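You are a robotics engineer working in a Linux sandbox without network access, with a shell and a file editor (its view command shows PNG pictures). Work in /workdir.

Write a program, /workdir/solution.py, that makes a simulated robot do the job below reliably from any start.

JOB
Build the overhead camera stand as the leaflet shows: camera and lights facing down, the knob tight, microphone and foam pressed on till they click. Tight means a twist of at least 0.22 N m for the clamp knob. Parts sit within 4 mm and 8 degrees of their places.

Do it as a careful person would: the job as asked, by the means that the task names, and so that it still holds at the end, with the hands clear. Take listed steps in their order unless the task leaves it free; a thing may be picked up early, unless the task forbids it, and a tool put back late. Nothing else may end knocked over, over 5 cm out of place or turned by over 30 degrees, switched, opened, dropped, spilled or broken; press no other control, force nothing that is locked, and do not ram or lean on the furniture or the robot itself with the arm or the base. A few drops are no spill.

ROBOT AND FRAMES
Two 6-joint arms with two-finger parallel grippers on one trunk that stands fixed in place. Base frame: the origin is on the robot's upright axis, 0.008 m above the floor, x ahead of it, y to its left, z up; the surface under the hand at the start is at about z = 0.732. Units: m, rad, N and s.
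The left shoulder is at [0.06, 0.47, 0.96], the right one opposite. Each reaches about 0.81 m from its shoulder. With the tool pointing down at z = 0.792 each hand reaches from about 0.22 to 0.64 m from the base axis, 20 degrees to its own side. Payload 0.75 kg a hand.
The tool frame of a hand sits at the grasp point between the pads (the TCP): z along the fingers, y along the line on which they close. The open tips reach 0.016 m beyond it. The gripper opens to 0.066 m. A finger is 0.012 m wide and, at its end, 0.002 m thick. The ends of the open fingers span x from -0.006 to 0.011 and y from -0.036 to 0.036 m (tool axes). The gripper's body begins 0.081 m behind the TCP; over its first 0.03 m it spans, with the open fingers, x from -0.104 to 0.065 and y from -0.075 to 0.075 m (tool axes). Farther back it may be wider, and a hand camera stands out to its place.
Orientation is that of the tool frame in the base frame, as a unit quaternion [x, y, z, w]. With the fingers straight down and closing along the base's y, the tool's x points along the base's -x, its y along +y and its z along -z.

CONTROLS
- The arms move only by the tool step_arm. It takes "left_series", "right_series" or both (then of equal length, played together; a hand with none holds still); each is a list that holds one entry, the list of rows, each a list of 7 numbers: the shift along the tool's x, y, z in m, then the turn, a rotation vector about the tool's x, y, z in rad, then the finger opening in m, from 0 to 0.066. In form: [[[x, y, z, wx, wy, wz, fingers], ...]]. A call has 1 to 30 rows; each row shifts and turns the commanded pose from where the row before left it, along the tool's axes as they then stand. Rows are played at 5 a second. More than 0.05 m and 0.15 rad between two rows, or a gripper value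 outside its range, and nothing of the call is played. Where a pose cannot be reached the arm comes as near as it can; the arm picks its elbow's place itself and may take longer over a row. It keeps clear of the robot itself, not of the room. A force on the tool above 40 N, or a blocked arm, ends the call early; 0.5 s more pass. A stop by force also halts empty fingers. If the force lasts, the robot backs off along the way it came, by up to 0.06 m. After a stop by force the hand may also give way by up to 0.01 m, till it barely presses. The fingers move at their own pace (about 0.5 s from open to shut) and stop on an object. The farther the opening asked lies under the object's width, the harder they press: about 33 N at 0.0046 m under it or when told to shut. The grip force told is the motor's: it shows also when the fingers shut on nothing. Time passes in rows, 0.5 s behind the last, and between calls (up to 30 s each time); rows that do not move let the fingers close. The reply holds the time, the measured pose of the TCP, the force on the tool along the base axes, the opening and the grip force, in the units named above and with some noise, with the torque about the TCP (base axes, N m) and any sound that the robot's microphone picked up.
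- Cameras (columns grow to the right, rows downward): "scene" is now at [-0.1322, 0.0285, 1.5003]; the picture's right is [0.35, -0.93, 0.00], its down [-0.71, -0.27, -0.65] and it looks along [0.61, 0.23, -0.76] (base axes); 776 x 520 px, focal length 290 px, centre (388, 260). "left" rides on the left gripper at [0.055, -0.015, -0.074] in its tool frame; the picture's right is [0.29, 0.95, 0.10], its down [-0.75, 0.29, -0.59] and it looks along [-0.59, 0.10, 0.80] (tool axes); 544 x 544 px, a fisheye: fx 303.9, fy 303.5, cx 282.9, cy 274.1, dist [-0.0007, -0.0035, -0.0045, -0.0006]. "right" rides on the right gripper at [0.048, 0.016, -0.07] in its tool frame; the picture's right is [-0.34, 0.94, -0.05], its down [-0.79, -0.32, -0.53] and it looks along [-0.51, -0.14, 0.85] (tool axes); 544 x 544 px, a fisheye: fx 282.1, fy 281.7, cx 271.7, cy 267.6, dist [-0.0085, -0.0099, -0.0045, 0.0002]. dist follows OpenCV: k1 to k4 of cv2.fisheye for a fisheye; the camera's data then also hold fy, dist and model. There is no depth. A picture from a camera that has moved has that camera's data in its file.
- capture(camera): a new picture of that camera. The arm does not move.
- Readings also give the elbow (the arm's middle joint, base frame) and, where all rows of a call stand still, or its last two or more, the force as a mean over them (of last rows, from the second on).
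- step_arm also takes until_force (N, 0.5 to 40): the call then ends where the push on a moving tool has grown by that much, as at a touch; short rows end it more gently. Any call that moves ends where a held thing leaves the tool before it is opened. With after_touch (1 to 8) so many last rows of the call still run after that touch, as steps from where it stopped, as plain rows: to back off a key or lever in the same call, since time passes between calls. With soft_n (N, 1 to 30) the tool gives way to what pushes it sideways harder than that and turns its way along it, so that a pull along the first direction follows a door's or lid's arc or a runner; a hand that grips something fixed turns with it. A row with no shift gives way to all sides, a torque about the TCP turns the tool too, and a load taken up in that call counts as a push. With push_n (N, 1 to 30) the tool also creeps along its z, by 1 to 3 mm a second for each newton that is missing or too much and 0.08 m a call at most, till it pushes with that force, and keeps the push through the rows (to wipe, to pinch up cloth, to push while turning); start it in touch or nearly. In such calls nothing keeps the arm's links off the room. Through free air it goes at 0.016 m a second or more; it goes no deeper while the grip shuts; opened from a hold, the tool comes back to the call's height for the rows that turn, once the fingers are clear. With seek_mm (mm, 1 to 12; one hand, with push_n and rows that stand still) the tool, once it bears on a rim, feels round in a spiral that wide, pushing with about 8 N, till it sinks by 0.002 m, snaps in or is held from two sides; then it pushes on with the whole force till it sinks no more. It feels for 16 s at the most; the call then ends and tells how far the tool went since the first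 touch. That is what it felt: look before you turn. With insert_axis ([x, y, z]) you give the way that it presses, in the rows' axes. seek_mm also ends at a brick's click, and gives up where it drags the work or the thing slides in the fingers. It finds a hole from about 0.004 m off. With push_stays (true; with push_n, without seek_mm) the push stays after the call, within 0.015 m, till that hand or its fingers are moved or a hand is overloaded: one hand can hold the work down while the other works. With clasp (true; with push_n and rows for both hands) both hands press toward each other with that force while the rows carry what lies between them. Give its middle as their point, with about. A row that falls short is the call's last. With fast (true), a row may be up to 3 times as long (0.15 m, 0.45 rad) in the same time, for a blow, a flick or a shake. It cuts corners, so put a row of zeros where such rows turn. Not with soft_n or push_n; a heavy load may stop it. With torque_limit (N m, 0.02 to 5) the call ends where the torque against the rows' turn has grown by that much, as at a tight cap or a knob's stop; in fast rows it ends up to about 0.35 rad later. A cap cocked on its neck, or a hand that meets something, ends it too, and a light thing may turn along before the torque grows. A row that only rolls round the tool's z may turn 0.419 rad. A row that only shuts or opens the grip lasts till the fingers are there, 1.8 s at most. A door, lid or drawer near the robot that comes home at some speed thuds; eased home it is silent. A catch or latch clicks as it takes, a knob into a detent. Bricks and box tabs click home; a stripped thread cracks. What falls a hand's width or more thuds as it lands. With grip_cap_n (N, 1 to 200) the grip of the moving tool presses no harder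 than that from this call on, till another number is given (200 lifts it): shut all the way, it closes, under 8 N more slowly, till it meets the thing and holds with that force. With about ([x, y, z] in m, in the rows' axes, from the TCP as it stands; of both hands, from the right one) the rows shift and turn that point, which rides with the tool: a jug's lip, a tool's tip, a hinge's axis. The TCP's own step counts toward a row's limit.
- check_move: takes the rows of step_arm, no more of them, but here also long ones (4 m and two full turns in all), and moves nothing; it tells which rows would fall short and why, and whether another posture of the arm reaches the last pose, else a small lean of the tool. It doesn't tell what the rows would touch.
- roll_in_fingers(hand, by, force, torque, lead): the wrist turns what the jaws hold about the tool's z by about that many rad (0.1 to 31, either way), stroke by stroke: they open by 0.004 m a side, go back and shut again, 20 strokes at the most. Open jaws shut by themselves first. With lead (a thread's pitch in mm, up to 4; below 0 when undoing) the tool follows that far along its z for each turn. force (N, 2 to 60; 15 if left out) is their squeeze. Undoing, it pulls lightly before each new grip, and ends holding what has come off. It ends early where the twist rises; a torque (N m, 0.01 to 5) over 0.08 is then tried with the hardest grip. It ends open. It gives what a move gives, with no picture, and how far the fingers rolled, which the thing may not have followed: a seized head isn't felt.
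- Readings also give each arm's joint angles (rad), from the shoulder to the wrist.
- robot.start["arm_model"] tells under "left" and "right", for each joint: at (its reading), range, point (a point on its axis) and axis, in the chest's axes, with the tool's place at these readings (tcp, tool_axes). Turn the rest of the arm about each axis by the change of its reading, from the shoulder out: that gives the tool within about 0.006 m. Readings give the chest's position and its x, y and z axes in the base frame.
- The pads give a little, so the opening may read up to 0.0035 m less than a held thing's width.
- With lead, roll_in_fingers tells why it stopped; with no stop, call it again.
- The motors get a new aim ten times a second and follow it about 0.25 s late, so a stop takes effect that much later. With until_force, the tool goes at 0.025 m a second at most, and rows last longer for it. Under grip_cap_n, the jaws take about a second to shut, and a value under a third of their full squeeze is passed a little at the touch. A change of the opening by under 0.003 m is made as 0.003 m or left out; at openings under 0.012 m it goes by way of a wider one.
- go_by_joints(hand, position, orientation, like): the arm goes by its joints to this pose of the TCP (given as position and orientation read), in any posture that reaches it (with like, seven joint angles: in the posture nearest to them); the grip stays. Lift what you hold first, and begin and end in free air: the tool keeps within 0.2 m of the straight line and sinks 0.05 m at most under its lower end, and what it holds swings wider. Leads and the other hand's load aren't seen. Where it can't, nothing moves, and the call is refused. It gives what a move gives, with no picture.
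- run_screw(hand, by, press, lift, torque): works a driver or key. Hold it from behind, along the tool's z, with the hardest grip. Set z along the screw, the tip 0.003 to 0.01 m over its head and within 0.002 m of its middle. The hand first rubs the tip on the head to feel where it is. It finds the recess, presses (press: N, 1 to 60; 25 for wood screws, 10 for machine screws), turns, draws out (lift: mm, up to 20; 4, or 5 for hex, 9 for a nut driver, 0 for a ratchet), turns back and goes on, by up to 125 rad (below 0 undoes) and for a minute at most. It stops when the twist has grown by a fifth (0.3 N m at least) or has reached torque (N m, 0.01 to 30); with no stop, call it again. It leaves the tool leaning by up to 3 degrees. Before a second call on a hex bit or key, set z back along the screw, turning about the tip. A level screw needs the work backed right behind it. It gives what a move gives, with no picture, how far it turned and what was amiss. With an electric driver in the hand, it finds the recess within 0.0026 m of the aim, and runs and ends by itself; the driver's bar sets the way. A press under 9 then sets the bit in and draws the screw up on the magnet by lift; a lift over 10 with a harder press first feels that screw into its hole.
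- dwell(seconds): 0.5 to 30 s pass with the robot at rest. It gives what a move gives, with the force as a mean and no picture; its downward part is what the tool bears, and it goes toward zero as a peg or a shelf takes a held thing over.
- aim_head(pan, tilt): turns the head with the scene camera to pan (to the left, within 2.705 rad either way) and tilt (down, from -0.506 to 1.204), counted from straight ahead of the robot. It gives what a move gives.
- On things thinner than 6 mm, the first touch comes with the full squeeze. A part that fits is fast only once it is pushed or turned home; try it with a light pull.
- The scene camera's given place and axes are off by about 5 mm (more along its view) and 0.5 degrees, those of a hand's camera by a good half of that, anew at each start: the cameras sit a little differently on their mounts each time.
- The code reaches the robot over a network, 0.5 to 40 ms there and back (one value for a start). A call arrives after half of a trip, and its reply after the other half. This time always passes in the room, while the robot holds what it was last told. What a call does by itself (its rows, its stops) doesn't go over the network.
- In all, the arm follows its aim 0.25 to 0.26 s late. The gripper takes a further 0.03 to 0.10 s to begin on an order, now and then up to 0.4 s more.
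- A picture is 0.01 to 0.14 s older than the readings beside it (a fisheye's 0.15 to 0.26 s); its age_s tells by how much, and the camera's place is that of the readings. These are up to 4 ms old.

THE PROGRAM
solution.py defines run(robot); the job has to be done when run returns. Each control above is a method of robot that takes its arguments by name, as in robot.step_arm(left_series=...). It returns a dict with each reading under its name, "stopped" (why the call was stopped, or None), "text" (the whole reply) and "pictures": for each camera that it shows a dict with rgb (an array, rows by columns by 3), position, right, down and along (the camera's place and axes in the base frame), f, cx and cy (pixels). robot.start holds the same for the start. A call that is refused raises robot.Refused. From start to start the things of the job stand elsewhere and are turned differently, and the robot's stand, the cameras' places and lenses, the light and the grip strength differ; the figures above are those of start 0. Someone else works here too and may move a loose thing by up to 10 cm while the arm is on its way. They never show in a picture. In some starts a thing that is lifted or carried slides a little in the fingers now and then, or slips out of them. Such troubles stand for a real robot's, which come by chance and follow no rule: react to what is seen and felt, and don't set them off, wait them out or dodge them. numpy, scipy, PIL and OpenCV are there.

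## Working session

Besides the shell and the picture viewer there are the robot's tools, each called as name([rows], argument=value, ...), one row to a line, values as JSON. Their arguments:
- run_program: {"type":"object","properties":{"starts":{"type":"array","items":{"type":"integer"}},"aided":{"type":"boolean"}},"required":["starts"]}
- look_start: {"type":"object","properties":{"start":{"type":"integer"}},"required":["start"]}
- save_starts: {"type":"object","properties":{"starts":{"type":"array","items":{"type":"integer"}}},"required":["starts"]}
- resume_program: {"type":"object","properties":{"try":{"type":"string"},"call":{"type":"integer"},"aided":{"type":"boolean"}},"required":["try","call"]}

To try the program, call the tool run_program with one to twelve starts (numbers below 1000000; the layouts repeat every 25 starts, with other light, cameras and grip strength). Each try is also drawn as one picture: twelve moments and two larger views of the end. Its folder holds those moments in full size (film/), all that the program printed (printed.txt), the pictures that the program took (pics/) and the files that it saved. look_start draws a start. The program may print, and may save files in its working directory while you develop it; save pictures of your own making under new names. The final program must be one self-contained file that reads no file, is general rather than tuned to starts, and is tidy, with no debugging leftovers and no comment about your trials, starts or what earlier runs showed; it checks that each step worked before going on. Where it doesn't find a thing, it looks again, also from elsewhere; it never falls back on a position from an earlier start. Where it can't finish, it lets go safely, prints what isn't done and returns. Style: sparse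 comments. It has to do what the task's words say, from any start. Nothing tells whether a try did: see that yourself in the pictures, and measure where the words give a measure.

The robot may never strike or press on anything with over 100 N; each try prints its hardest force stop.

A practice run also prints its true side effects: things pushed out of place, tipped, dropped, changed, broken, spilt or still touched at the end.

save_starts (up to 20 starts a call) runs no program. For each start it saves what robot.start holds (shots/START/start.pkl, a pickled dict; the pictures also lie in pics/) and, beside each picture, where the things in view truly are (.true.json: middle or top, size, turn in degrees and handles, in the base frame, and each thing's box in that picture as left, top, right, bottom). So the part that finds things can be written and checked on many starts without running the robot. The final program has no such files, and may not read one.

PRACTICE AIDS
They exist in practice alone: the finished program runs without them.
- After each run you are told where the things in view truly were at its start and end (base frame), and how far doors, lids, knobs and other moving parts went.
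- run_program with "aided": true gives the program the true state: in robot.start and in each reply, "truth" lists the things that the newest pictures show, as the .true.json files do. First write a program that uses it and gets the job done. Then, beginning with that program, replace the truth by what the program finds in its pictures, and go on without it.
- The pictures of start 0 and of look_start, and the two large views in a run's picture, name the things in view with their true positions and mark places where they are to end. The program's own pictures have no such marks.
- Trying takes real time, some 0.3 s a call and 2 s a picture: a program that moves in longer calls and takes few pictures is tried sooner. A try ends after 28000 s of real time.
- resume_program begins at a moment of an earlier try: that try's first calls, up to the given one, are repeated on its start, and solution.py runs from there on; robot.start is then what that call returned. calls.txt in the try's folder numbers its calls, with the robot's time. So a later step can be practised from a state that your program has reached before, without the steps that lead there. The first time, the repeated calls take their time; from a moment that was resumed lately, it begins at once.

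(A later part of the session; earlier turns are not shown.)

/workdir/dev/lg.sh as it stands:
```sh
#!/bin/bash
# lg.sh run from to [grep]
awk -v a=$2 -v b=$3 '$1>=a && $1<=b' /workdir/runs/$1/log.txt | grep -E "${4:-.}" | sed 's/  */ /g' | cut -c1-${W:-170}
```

run_program(starts=[200,201,212,243,198,203,204,205,207,209,210,211])

```text
start 200: the program ran to its end; ended at 1852 s after 1221 calls; force stops 0; side effects: none; picture: runs/059_start200/film.png
truly, at the start (base frame, m): stand base middle [0.346, 0.091, 0.772], turned -92.0 degrees; post middle [0.531, 0.059, 0.75], turned -45.0 degrees; lamp yoke middle [0.506, 0.281, 0.756], turned -124.0 degrees; spacer block middle [0.634, 0.102, 0.739], turned -54.0 degrees; boom middle [0.399, -0.083, 0.762], turned -93.0 degrees; washer middle [0.42, 0.318, 0.748], turned -105.0 degrees; counterweight middle [0.424, 0.431, 0.749], turned -122.0 degrees; camera middle [0.561, -0.136, 0.754], turned -13.0 degrees; puck light middle [0.333, 0.382, 0.753], turned -172.0 degrees; puck light middle [0.319, 0.441, 0.753], turned 180.0 degrees; spare battery middle [0.446, -0.198, 0.749], turned -25.0 degrees; clamp knob middle [0.28, 0.228, 0.742], turned 5.0 degrees; microphone middle [0.306, -0.243, 0.749], turned 2.0 degrees; foam windshield middle [0.567, -0.221, 0.752], turned 4.0 degrees; camera stand board middle [0.445, 0.084, 0.74], turned -92.0 degrees
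truly, at the end (base frame, m): stand base middle [0.346, 0.091, 0.772], turned -92.0 degrees; post middle [0.405, 0.089, 0.86], turned -2.0 degrees; lamp yoke middle [0.363, 0.091, 0.908], turned -92.0 degrees; spacer block middle [0.403, 0.089, 0.926], turned -93.0 degrees; boom middle [0.376, 0.091, 0.948], turned -93.0 degrees; washer middle [0.403, 0.089, 0.956], turned 152.0 degrees; counterweight middle [0.457, 0.087, 0.951], turned 63.0 degrees; camera middle [0.304, 0.094, 0.947], turned -93.0 degrees; puck light middle [0.333, 0.17, 0.908], turned 111.0 degrees; puck light middle [0.327, 0.014, 0.908], turned 132.0 degrees; spare battery middle [0.405, 0.029, 0.762], turned 88.0 degrees; clamp knob middle [0.402, 0.09, 0.967], turned -9.0 degrees; microphone middle [0.355, 0.092, 0.959], turned -86.0 degrees; foam windshield middle [0.355, 0.092, 0.978], turned -14.0 degrees
The stand is built.

start 201: the program ran to its end; ended at 2379 s after 1583 calls; force stops 0; side effects: none; picture: runs/059_start201/film.png
truly, at the start (base frame, m): stand base middle [0.455, 0.027, 0.789], turned 146.0 degrees; post middle [0.625, 0.028, 0.766], turned -36.0 degrees; lamp yoke middle [0.645, 0.285, 0.774], turned 71.0 degrees; spacer block middle [0.603, 0.391, 0.764], turned -67.0 degrees; boom middle [0.494, -0.14, 0.779], turned -89.0 degrees; washer middle [0.55, 0.261, 0.765], turned 79.0 degrees; counterweight middle [0.39, 0.239, 0.758], turned 79.0 degrees; camera middle [0.342, -0.145, 0.763], turned -68.0 degrees; puck light middle [0.528, 0.197, 0.77], turned 54.0 degrees; puck light middle [0.489, 0.257, 0.77], turned 109.0 degrees; spare battery middle [0.356, -0.26, 0.764], turned -50.0 degrees; clamp knob middle [0.369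, 0.18, 0.759], turned -30.0 degrees; microphone middle [0.628, -0.346, 0.765], turned 105.0 degrees; foam windshield middle [0.552, -0.414, 0.761], turned 165.0 degrees; camera stand board middle [0.554, 0.035, 0.757], turned -98.0 degrees
truly, at the end (base frame, m): stand base middle [0.454, 0.027, 0.789], turned 146.0 degrees; post middle [0.419, -0.021, 0.873], turned 56.0 degrees; lamp yoke middle [0.44, 0.012, 0.92], turned 146.0 degrees; spacer block middle [0.417, -0.021, 0.936], turned -124.0 degrees; boom middle [0.431, 0.0, 0.958], turned 146.0 degrees; washer middle [0.416, -0.021, 0.965], turned -41.0 degrees; counterweight middle [0.386, -0.064, 0.958], turned 155.0 degrees; camera middle [0.47, 0.057, 0.96], turned 145.0 degrees; puck light middle [0.519, -0.005, 0.923], turned 66.0 degrees; puck light middle [0.395, 0.08, 0.919], turned 135.0 degrees; spare battery middle [0.373, 0.011, 0.777], turned 146.0 degrees; clamp knob middle [0.416, -0.021, 0.976], turned 16.0 degrees; microphone middle [0.442, 0.017, 0.969], turned 156.0 degrees; foam windshield middle [0.441, 0.017, 0.988], turned -158.0 degrees
The stand is built.

start 212: the program ran to its end; ended at 1927 s after 1257 calls; force stops 0; side effects: none; picture: runs/059_start212/film.png
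truly, at the start (base frame, m): stand base middle [0.38, 0.112, 0.778], turned -94.0 degrees; post middle [0.526, 0.078, 0.755], turned -54.0 degrees; lamp yoke middle [0.499, 0.38, 0.763], turned 77.0 degrees; spacer block middle [0.406, 0.254, 0.752], turned 73.0 degrees; boom middle [0.332, -0.238, 0.767], turned -8.0 degrees; washer middle [0.389, 0.326, 0.754], turned -106.0 degrees; counterweight middle [0.324, 0.327, 0.754], turned -37.0 degrees; camera middle [0.559, -0.12, 0.76], turned 71.0 degrees; puck light middle [0.253, 0.44, 0.755], turned -141.0 degrees; puck light middle [0.351, 0.457, 0.759], turned 137.0 degrees; spare battery middle [0.425, -0.073, 0.754], turned 103.0 degrees; clamp knob middle [0.366, 0.392, 0.755], turned 63.0 degrees; microphone middle [0.501, -0.125, 0.754], turned -123.0 degrees; foam windshield middle [0.457, -0.348, 0.75], turned -148.0 degrees; painting t-shirt middle [0.554, -0.705, 0.764], its own corners (two of the hem, then the upper outer ends) [[0.572, -0.712, 0.739], [0.535, -0.655, 0.739], [0.512, -0.619, 0.743], [0.623, -0.775, 0.739]], the middle of its top edge [0.549, -0.59, 0.739], 24% lying open
truly, at the end (base frame, m): stand base middle [0.38, 0.112, 0.778], turned -94.0 degrees; post middle [0.439, 0.108, 0.865], turned -4.0 degrees; lamp yoke middle [0.399, 0.111, 0.912], turned -94.0 degrees; spacer block middle [0.439, 0.108, 0.93], turned 85.0 degrees; boom middle [0.413, 0.11, 0.952], turned -95.0 degrees; counterweight middle [0.492, 0.103, 0.954], turned 153.0 degrees; camera middle [0.342, 0.115, 0.952], turned -95.0 degrees; puck light middle [0.36, 0.036, 0.913], turned 83.0 degrees; puck light middle [0.373, 0.19, 0.913], turned -123.0 degrees; spare battery middle [0.435, 0.048, 0.769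], turned 86.0 degrees; clamp knob middle [0.438, 0.108, 0.97], turned -81.0 degrees; microphone middle [0.392, 0.112, 0.963], turned -79.0 degrees; foam windshield middle [0.392, 0.112, 0.982], turned -178.0 degrees
The stand is built.

start 243: the program ran to its end; ended at 2619 s after 1518 calls; force stops 0; side effects: none; picture: runs/059_start243/film.png
truly, at the start (base frame, m): stand base middle [0.442, 0.152, 0.775], turned -86.0 degrees; post middle [0.578, 0.15, 0.752], turned -79.0 degrees; lamp yoke middle [0.564, 0.509, 0.753], turned -71.0 degrees; spacer block middle [0.31, -0.052, 0.741], turned -92.0 degrees; boom middle [0.472, -0.015, 0.765], turned 86.0 degrees; washer middle [0.432, 0.38, 0.751], turned -82.0 degrees; counterweight middle [0.414, 0.3, 0.751], turned -67.0 degrees; camera middle [0.489, -0.105, 0.756], turned -131.0 degrees; puck light middle [0.417, 0.502, 0.756], turned -162.0 degrees; puck light middle [0.316, 0.373, 0.756], turned 8.0 degrees; spare battery middle [0.628, -0.078, 0.751], turned 34.0 degrees; clamp knob middle [0.336, 0.519, 0.752], turned -113.0 degrees; microphone middle [0.657, -0.266, 0.743], turned -167.0 degrees; foam windshield middle [0.377, -0.131, 0.754], turned -143.0 degrees; camera stand board middle [0.483, 0.161, 0.743], turned -85.0 degrees
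truly, at the end (base frame, m): stand base middle [0.441, 0.152, 0.775], turned -87.0 degrees; post middle [0.5, 0.155, 0.861], turned 3.0 degrees; lamp yoke middle [0.459, 0.152, 0.909], turned -87.0 degrees; spacer block middle [0.499, 0.154, 0.926], turned -87.0 degrees; boom middle [0.473, 0.153, 0.948], turned -87.0 degrees; washer middle [0.5, 0.154, 0.956], turned 116.0 degrees; counterweight middle [0.552, 0.157, 0.95], turned 26.0 degrees; camera middle [0.402, 0.15, 0.948], turned -87.0 degrees; puck light middle [0.423, 0.227, 0.91], turned 51.0 degrees; puck light middle [0.431, 0.074, 0.909], turned 146.0 degrees; spare battery middle [0.503, 0.095, 0.765], turned 93.0 degrees; clamp knob middle [0.499, 0.154, 0.967], turned -119.0 degrees; microphone middle [0.453, 0.152, 0.959], turned -82.0 degrees; foam windshield middle [0.453, 0.152, 0.979], turned 143.0 degrees
The stand is built.

start 198: the program ran to its end; ended at 2253 s after 1471 calls; force stops 0; side effects: none; picture: runs/059_start198/film.png
truly, at the start (base frame, m): stand base middle [0.392, 0.011, 0.773], turned -94.0 degrees; post middle [0.512, -0.024, 0.75], turned -63.0 degrees; lamp yoke middle [0.55, 0.246, 0.757], turned -96.0 degrees; spacer block middle [0.453, 0.16, 0.747], turned -99.0 degrees; boom middle [0.347, -0.217, 0.759], turned -71.0 degrees; washer middle [0.432, 0.222, 0.748], turned -102.0 degrees; counterweight middle [0.298, 0.277, 0.745], turned -2.0 degrees; camera middle [0.443, -0.388, 0.754], turned 134.0 degrees; puck light middle [0.425, 0.382, 0.753], turned -48.0 degrees; puck light middle [0.327, 0.189, 0.753], turned 41.0 degrees; spare battery middle [0.522, -0.321, 0.749], turned -1.0 degrees; clamp knob middle [0.619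, 0.049, 0.744], turned -162.0 degrees; microphone middle [0.579, -0.123, 0.748], turned -94.0 degrees; foam windshield middle [0.618, -0.18, 0.744], turned -8.0 degrees; camera stand board middle [0.439, -0.009, 0.74], turned -96.0 degrees; camera stand leaflet middle [0.756, -0.056, 0.868], turned -101.0 degrees
truly, at the end (base frame, m): stand base middle [0.392, 0.011, 0.773], turned -94.0 degrees; post middle [0.453, 0.007, 0.861], turned -4.0 degrees; lamp yoke middle [0.411, 0.01, 0.91], turned -95.0 degrees; spacer block middle [0.452, 0.007, 0.928], turned -95.0 degrees; boom middle [0.425, 0.01, 0.95], turned -96.0 degrees; washer middle [0.452, 0.006, 0.958], turned 46.0 degrees; counterweight middle [0.506, 0.002, 0.952], turned 32.0 degrees; camera middle [0.354, 0.017, 0.95], turned -95.0 degrees; puck light middle [0.372, -0.066, 0.91], turned 173.0 degrees; puck light middle [0.385, 0.092, 0.911], turned -142.0 degrees; spare battery middle [0.45, -0.053, 0.762], turned 86.0 degrees; clamp knob middle [0.452, 0.007, 0.969], turned -107.0 degrees; microphone middle [0.405, 0.012, 0.961], turned -94.0 degrees; foam windshield middle [0.618, -0.18, 0.744], turned -8.0 degrees
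Stopped: the foam isn't mounted: no grasp brings it to its place.
Not done: foam.

start 203: the program ran to its end; ended at 2432 s after 1562 calls; force stops 0; side effects: none; picture: runs/059_start203/film.png
truly, at the start (base frame, m): stand base middle [0.479, -0.037, 0.777], turned -105.0 degrees; post middle [0.648, -0.077, 0.754], turned -54.0 degrees; lamp yoke middle [0.701, 0.269, 0.757], turned -28.0 degrees; spacer block middle [0.619, 0.156, 0.751], turned 158.0 degrees; boom middle [0.388, -0.377, 0.76], turned -151.0 degrees; washer middle [0.536, 0.183, 0.753], turned 81.0 degrees; counterweight middle [0.421, 0.138, 0.753], turned 60.0 degrees; camera middle [0.628, -0.301, 0.759], turned 36.0 degrees; puck light middle [0.512, 0.336, 0.758], turned -109.0 degrees; puck light middle [0.429, 0.194, 0.758], turned -179.0 degrees; spare battery middle [0.348, -0.23, 0.751], turned -160.0 degrees; clamp knob middle [0.525, 0.11, 0.754], turned -147.0 degrees; microphone middle [0.446, -0.175, 0.753], turned -59.0 degrees; foam windshield middle [0.518, -0.405, 0.757], turned 112.0 degrees; camera stand board middle [0.543, -0.042, 0.745], turned -97.0 degrees; camera stand leaflet middle [0.822, -0.113, 0.864], turned -96.0 degrees
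truly, at the end (base frame, m): stand base middle [0.479, -0.037, 0.777], turned -105.0 degrees; post middle [0.536, -0.052, 0.863], turned -15.0 degrees; lamp yoke middle [0.497, -0.042, 0.91], turned -105.0 degrees; spacer block middle [0.536, -0.052, 0.928], turned -105.0 degrees; boom middle [0.511, -0.046, 0.949], turned -105.0 degrees; washer middle [0.535, -0.053, 0.957], turned 143.0 degrees; counterweight middle [0.587, -0.066, 0.951], turned 99.0 degrees; camera middle [0.444, -0.027, 0.949], turned -105.0 degrees; puck light middle [0.487, 0.04, 0.911], turned 147.0 degrees; puck light middle [0.447, -0.107, 0.91], turned 104.0 degrees; spare battery middle [0.523, -0.11, 0.767], turned 75.0 degrees; clamp knob middle [0.535, -0.052, 0.968], turned 111.0 degrees; microphone middle [0.491, -0.04, 0.96], turned -97.0 degrees; foam windshield middle [0.491, -0.04, 0.98], turned 112.0 degrees
The stand is built.

start 204: the program ran to its end; ended at 1990 s after 1328 calls; force stops 0; side effects: none; picture: runs/059_start204/film.png
truly, at the start (base frame, m): stand base middle [0.429, 0.036, 0.78], turned -91.0 degrees; post middle [0.574, 0.014, 0.757], turned -47.0 degrees; lamp yoke middle [0.635, 0.35, 0.762], turned 15.0 degrees; spacer block middle [0.545, 0.238, 0.754], turned -108.0 degrees; boom middle [0.471, -0.128, 0.767], turned -83.0 degrees; washer middle [0.451, 0.268, 0.755], turned 97.0 degrees; counterweight middle [0.453, 0.446, 0.752], turned -79.0 degrees; camera middle [0.382, -0.323, 0.761], turned -19.0 degrees; puck light middle [0.318, 0.287, 0.757], turned 48.0 degrees; puck light middle [0.382, 0.249, 0.761], turned -155.0 degrees; spare battery middle [0.486, -0.309, 0.756], turned -5.0 degrees; clamp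 knob middle [0.516, 0.178, 0.757], turned 24.0 degrees; microphone middle [0.489, -0.187, 0.756], turned 133.0 degrees; foam windshield middle [0.621, -0.186, 0.759], turned -92.0 degrees; camera stand board middle [0.483, 0.035, 0.748], turned -91.0 degrees
truly, at the end (base frame, m): stand base middle [0.429, 0.037, 0.78], turned -91.0 degrees; post middle [0.489, 0.036, 0.868], turned -1.0 degrees; lamp yoke middle [0.448, 0.037, 0.916], turned -92.0 degrees; spacer block middle [0.489, 0.036, 0.934], turned 178.0 degrees; boom middle [0.462, 0.036, 0.956], turned -92.0 degrees; washer middle [0.488, 0.035, 0.964], turned -103.0 degrees; counterweight middle [0.543, 0.035, 0.958], turned 154.0 degrees; camera middle [0.391, 0.039, 0.956], turned -91.0 degrees; puck light middle [0.417, 0.115, 0.917], turned 117.0 degrees; puck light middle [0.413, -0.041, 0.917], turned -67.0 degrees; spare battery middle [0.488, -0.025, 0.771], turned -91.0 degrees; clamp knob middle [0.488, 0.036, 0.975], turned 123.0 degrees; microphone middle [0.442, 0.037, 0.967], turned -83.0 degrees; foam windshield middle [0.441, 0.037, 0.987], turned -80.0 degrees
The stand is built.

start 205: the program ran to its end; ended at 3450 s after 2253 calls; force stops 0; side effects: none; picture: runs/059_start205/film.png
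truly, at the start (base frame, m): stand base middle [0.49, 0.02, 0.782], turned -95.0 degrees; post middle [0.639, 0.001, 0.76], turned 76.0 degrees; lamp yoke middle [0.638, 0.307, 0.766], turned -38.0 degrees; spacer block middle [0.376, 0.183, 0.749], turned -9.0 degrees; boom middle [0.476, -0.124, 0.769], turned 70.0 degrees; washer middle [0.527, 0.236, 0.758], turned 102.0 degrees; counterweight middle [0.504, 0.154, 0.759], turned -2.0 degrees; camera middle [0.586, -0.228, 0.764], turned 120.0 degrees; puck light middle [0.363, 0.091, 0.756], turned -23.0 degrees; puck light middle [0.391, 0.341, 0.756], turned 149.0 degrees; spare battery middle [0.345, -0.233, 0.755], turned 5.0 degrees; clamp knob middle [0.455, 0.227, 0.76], turned 50.0 degrees; microphone middle [0.528, -0.351, 0.758], turned -140.0 degrees; foam windshield middle [0.477, -0.259, 0.762], turned -39.0 degrees; camera stand board middle [0.54, 0.016, 0.751], turned -95.0 degrees
truly, at the end (base frame, m): stand base middle [0.485, 0.03, 0.782], turned -100.0 degrees; post middle [0.541, 0.02, 0.865], turned 80.0 degrees; lamp yoke middle [0.503, 0.028, 0.91], turned -101.0 degrees; spacer block middle [0.541, 0.021, 0.927], turned 78.0 degrees; boom middle [0.516, 0.026, 0.948], turned -103.0 degrees; washer middle [0.541, 0.02, 0.955], turned 159.0 degrees; counterweight middle [0.59, 0.009, 0.949], turned 56.0 degrees; camera middle [0.451, 0.042, 0.948], turned -103.0 degrees; puck light middle [0.363, 0.091, 0.756], turned -23.0 degrees; puck light middle [0.687, 0.572, 0.761], turned -1.0 degrees; spare battery middle [0.533, -0.036, 0.771], turned -100.0 degrees; clamp knob middle [0.541, 0.021, 0.966], turned 151.0 degrees; microphone middle [0.528, -0.349, 0.759], turned -136.0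 degrees; foam windshield middle [0.477, -0.256, 0.762], turned -39.0 degrees
Stopped: the first light isn't mounted: no grasp brings it to its place.
Not done: first light, second light, microphone, foam.

start 207: the program ran to its end; ended at 2039 s after 1380 calls; force stops 0; side effects: none; picture: runs/059_start207/film.png
truly, at the start (base frame, m): stand base middle [0.4, 0.119, 0.777], turned -150.0 degrees; post middle [0.578, 0.11, 0.754], turned -63.0 degrees; lamp yoke middle [0.508, 0.451, 0.76], turned 111.0 degrees; spacer block middle [0.629, 0.393, 0.744], turned -159.0 degrees; boom middle [0.448, -0.048, 0.766], turned -88.0 degrees; washer middle [0.423, 0.336, 0.753], turned -116.0 degrees; counterweight middle [0.64, 0.161, 0.749], turned -82.0 degrees; camera middle [0.501, -0.288, 0.751], turned 40.0 degrees; puck light middle [0.383, 0.417, 0.758], turned -128.0 degrees; puck light middle [0.6, 0.302, 0.758], turned 11.0 degrees; spare battery middle [0.617, -0.118, 0.753], turned -35.0 degrees; clamp knob middle [0.361, 0.275, 0.754], turned -129.0 degrees; microphone middle [0.309, -0.088, 0.745], turned 146.0 degrees; foam windshield middle [0.36, -0.15, 0.756], turned -11.0 degrees; camera stand board middle [0.474, 0.116, 0.745], turned -86.0 degrees
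truly, at the end (base frame, m): stand base middle [0.4, 0.119, 0.777], turned -150.0 degrees; post middle [0.43, 0.069, 0.862], turned 30.0 degrees; lamp yoke middle [0.41, 0.103, 0.908], turned -150.0 degrees; spacer block middle [0.43, 0.069, 0.926], turned 120.0 degrees; boom middle [0.417, 0.092, 0.947], turned -150.0 degrees; washer middle [0.43, 0.069, 0.955], turned 98.0 degrees; counterweight middle [0.456, 0.023, 0.949], turned -127.0 degrees; camera middle [0.383, 0.151, 0.947], turned -150.0 degrees; puck light middle [0.459, 0.169, 0.909], turned 67.0 degrees; puck light middle [0.328, 0.093, 0.909], turned 40.0 degrees; spare battery middle [0.38, 0.039, 0.766], turned 31.0 degrees; clamp knob middle [0.43, 0.07, 0.966], turned -50.0 degrees; microphone middle [0.407, 0.109, 0.958], turned -144.0 degrees; foam windshield middle [0.407, 0.109, 0.977], turned 63.0 degrees
The stand is built.

start 209: the program ran to its end; ended at 2242 s after 1477 calls; force stops 0; side effects: none; picture: runs/059_start209/film.png
truly, at the start (base frame, m): stand base middle [0.469, 0.001, 0.788], turned -96.0 degrees; post middle [0.614, -0.022, 0.766], turned -69.0 degrees; lamp yoke middle [0.615, 0.206, 0.773], turned -88.0 degrees; spacer block middle [0.437, 0.207, 0.763], turned 87.0 degrees; boom middle [0.568, -0.178, 0.777], turned 87.0 degrees; washer middle [0.512, 0.22, 0.764], turned 81.0 degrees; counterweight middle [0.375, 0.274, 0.757], turned -19.0 degrees; camera middle [0.422, -0.193, 0.771], turned -49.0 degrees; puck light middle [0.423, 0.418, 0.762], turned -9.0 degrees; puck light middle [0.376, 0.211, 0.762], turned 174.0 degrees; spare battery middle [0.445, -0.303, 0.765], turned -167.0 degrees; clamp knob middle [0.477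, 0.389, 0.758], turned 59.0 degrees; microphone middle [0.346, -0.048, 0.757], turned -19.0 degrees; foam windshield middle [0.574, -0.368, 0.768], turned -174.0 degrees; camera stand board middle [0.521, -0.004, 0.757], turned -96.0 degrees
truly, at the end (base frame, m): stand base middle [0.469, 0.001, 0.788], turned -96.0 degrees; post middle [0.527, -0.005, 0.872], turned -6.0 degrees; lamp yoke middle [0.487, 0.0, 0.918], turned -96.0 degrees; spacer block middle [0.526, -0.004, 0.936], turned 173.0 degrees; boom middle [0.501, -0.001, 0.957], turned -97.0 degrees; washer middle [0.526, -0.005, 0.964], turned 152.0 degrees; counterweight middle [0.578, -0.011, 0.958], turned 29.0 degrees; camera middle [0.432, 0.008, 0.957], turned -98.0 degrees; puck light middle [0.465, 0.078, 0.919], turned -131.0 degrees; puck light middle [0.448, -0.071, 0.919], turned 46.0 degrees; spare battery middle [0.522, -0.062, 0.777], turned 84.0 degrees; clamp knob middle [0.526, -0.004, 0.975], turned 9.0 degrees; microphone middle [0.481, 0.001, 0.968], turned -93.0 degrees; foam windshield middle [0.481, 0.001, 0.986], turned 142.0 degrees
The stand is built.

start 210: the program ran to its end; ended at 1866 s after 1205 calls; force stops 0; side effects: none; picture: runs/059_start210/film.png
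truly, at the start (base frame, m): stand base middle [0.432, -0.025, 0.781], turned -175.0 degrees; post middle [0.592, -0.024, 0.759], turned -39.0 degrees; lamp yoke middle [0.658, 0.292, 0.763], turned -178.0 degrees; spacer block middle [0.476, 0.293, 0.756], turned -101.0 degrees; boom middle [0.484, -0.269, 0.768], turned 139.0 degrees; washer middle [0.477, 0.194, 0.757], turned -58.0 degrees; counterweight middle [0.404, 0.281, 0.758], turned 119.0 degrees; camera middle [0.408, -0.39, 0.763], turned 42.0 degrees; puck light middle [0.312, 0.141, 0.755], turned -123.0 degrees; puck light middle [0.331, 0.36, 0.755], turned -3.0 degrees; spare battery middle [0.623, -0.289, 0.758], turned 58.0 degrees; clamp knob middle [0.631, 0.079, 0.759], turned -120.0 degrees; microphone middle [0.401, -0.242, 0.758], turned -174.0 degrees; foam windshield middle [0.63, -0.182, 0.761], turned -73.0 degrees; camera stand board middle [0.504, -0.029, 0.75], turned -92.0 degrees
truly, at the end (base frame, m): stand base middle [0.432, -0.024, 0.781], turned -175.0 degrees; post middle [0.437, -0.082, 0.866], turned -85.0 degrees; lamp yoke middle [0.433, -0.042, 0.913], turned -174.0 degrees; spacer block middle [0.437, -0.081, 0.93], turned -85.0 degrees; boom middle [0.435, -0.056, 0.951], turned -175.0 degrees; washer middle [0.436, -0.081, 0.959], turned -150.0 degrees; counterweight middle [0.441, -0.133, 0.953], turned 9.0 degrees; camera middle [0.43, 0.013, 0.951], turned -175.0 degrees; puck light middle [0.505, -0.004, 0.914], turned -85.0 degrees; puck light middle [0.355, -0.018, 0.913], turned -129.0 degrees; spare battery middle [0.38, -0.088, 0.771], turned -173.0 degrees; clamp knob middle [0.437, -0.081, 0.97], turned 156.0 degrees; microphone middle [0.433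, -0.036, 0.962], turned -150.0 degrees; foam windshield middle [0.433, -0.036, 0.981], turned -53.0 degrees
The stand is built.

start 211: the program ran to its end; ended at 2145 s after 1388 calls; force stops 0; side effects: none; picture: runs/059_start211/film.png
truly, at the start (base frame, m): stand base middle [0.403, -0.009, 0.785], turned -97.0 degrees; post middle [0.542, -0.04, 0.762], turned -67.0 degrees; lamp yoke middle [0.56, 0.24, 0.77], turned -94.0 degrees; spacer block middle [0.444, -0.149, 0.759], turned 159.0 degrees; boom middle [0.37, -0.388, 0.768], turned -89.0 degrees; washer middle [0.439, 0.216, 0.76], turned 61.0 degrees; counterweight middle [0.374, 0.169, 0.761], turned -130.0 degrees; camera middle [0.566, -0.228, 0.766], turned -35.0 degrees; puck light middle [0.649, 0.248, 0.762], turned 64.0 degrees; puck light middle [0.446, 0.311, 0.766], turned 141.0 degrees; spare battery middle [0.59, -0.319, 0.761], turned -26.0 degrees; clamp knob middle [0.297, 0.14, 0.757], turned -86.0 degrees; microphone middle [0.404, -0.151, 0.761], turned 83.0 degrees; foam windshield middle [0.265, -0.135, 0.756], turned -93.0 degrees; camera stand board middle [0.46, -0.022, 0.752], turned -94.0 degrees
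truly, at the end (base frame, m): stand base middle [0.403, -0.009, 0.785], turned -97.0 degrees; post middle [0.464, -0.017, 0.874], turned -7.0 degrees; lamp yoke middle [0.422, -0.012, 0.923], turned -98.0 degrees; spacer block middle [0.463, -0.017, 0.941], turned 82.0 degrees; boom middle [0.437, -0.014, 0.964], turned -98.0 degrees; washer middle [0.463, -0.018, 0.972], turned -102.0 degrees; counterweight middle [0.518, -0.025, 0.966], turned -15.0 degrees; camera middle [0.365, -0.005, 0.964], turned -97.0 degrees; puck light middle [0.4, 0.071, 0.924], turned -56.0 degrees; puck light middle [0.379, -0.087, 0.924], turned -9.0 degrees; spare battery middle [0.457, -0.077, 0.774], turned 83.0 degrees; clamp knob middle [0.463, -0.017, 0.983], turned -103.0 degrees; microphone middle [0.416, -0.011, 0.975], turned -79.0 degrees; foam windshield middle [0.416, -0.011, 0.995], turned 6.0 degrees
The stand is built.
```

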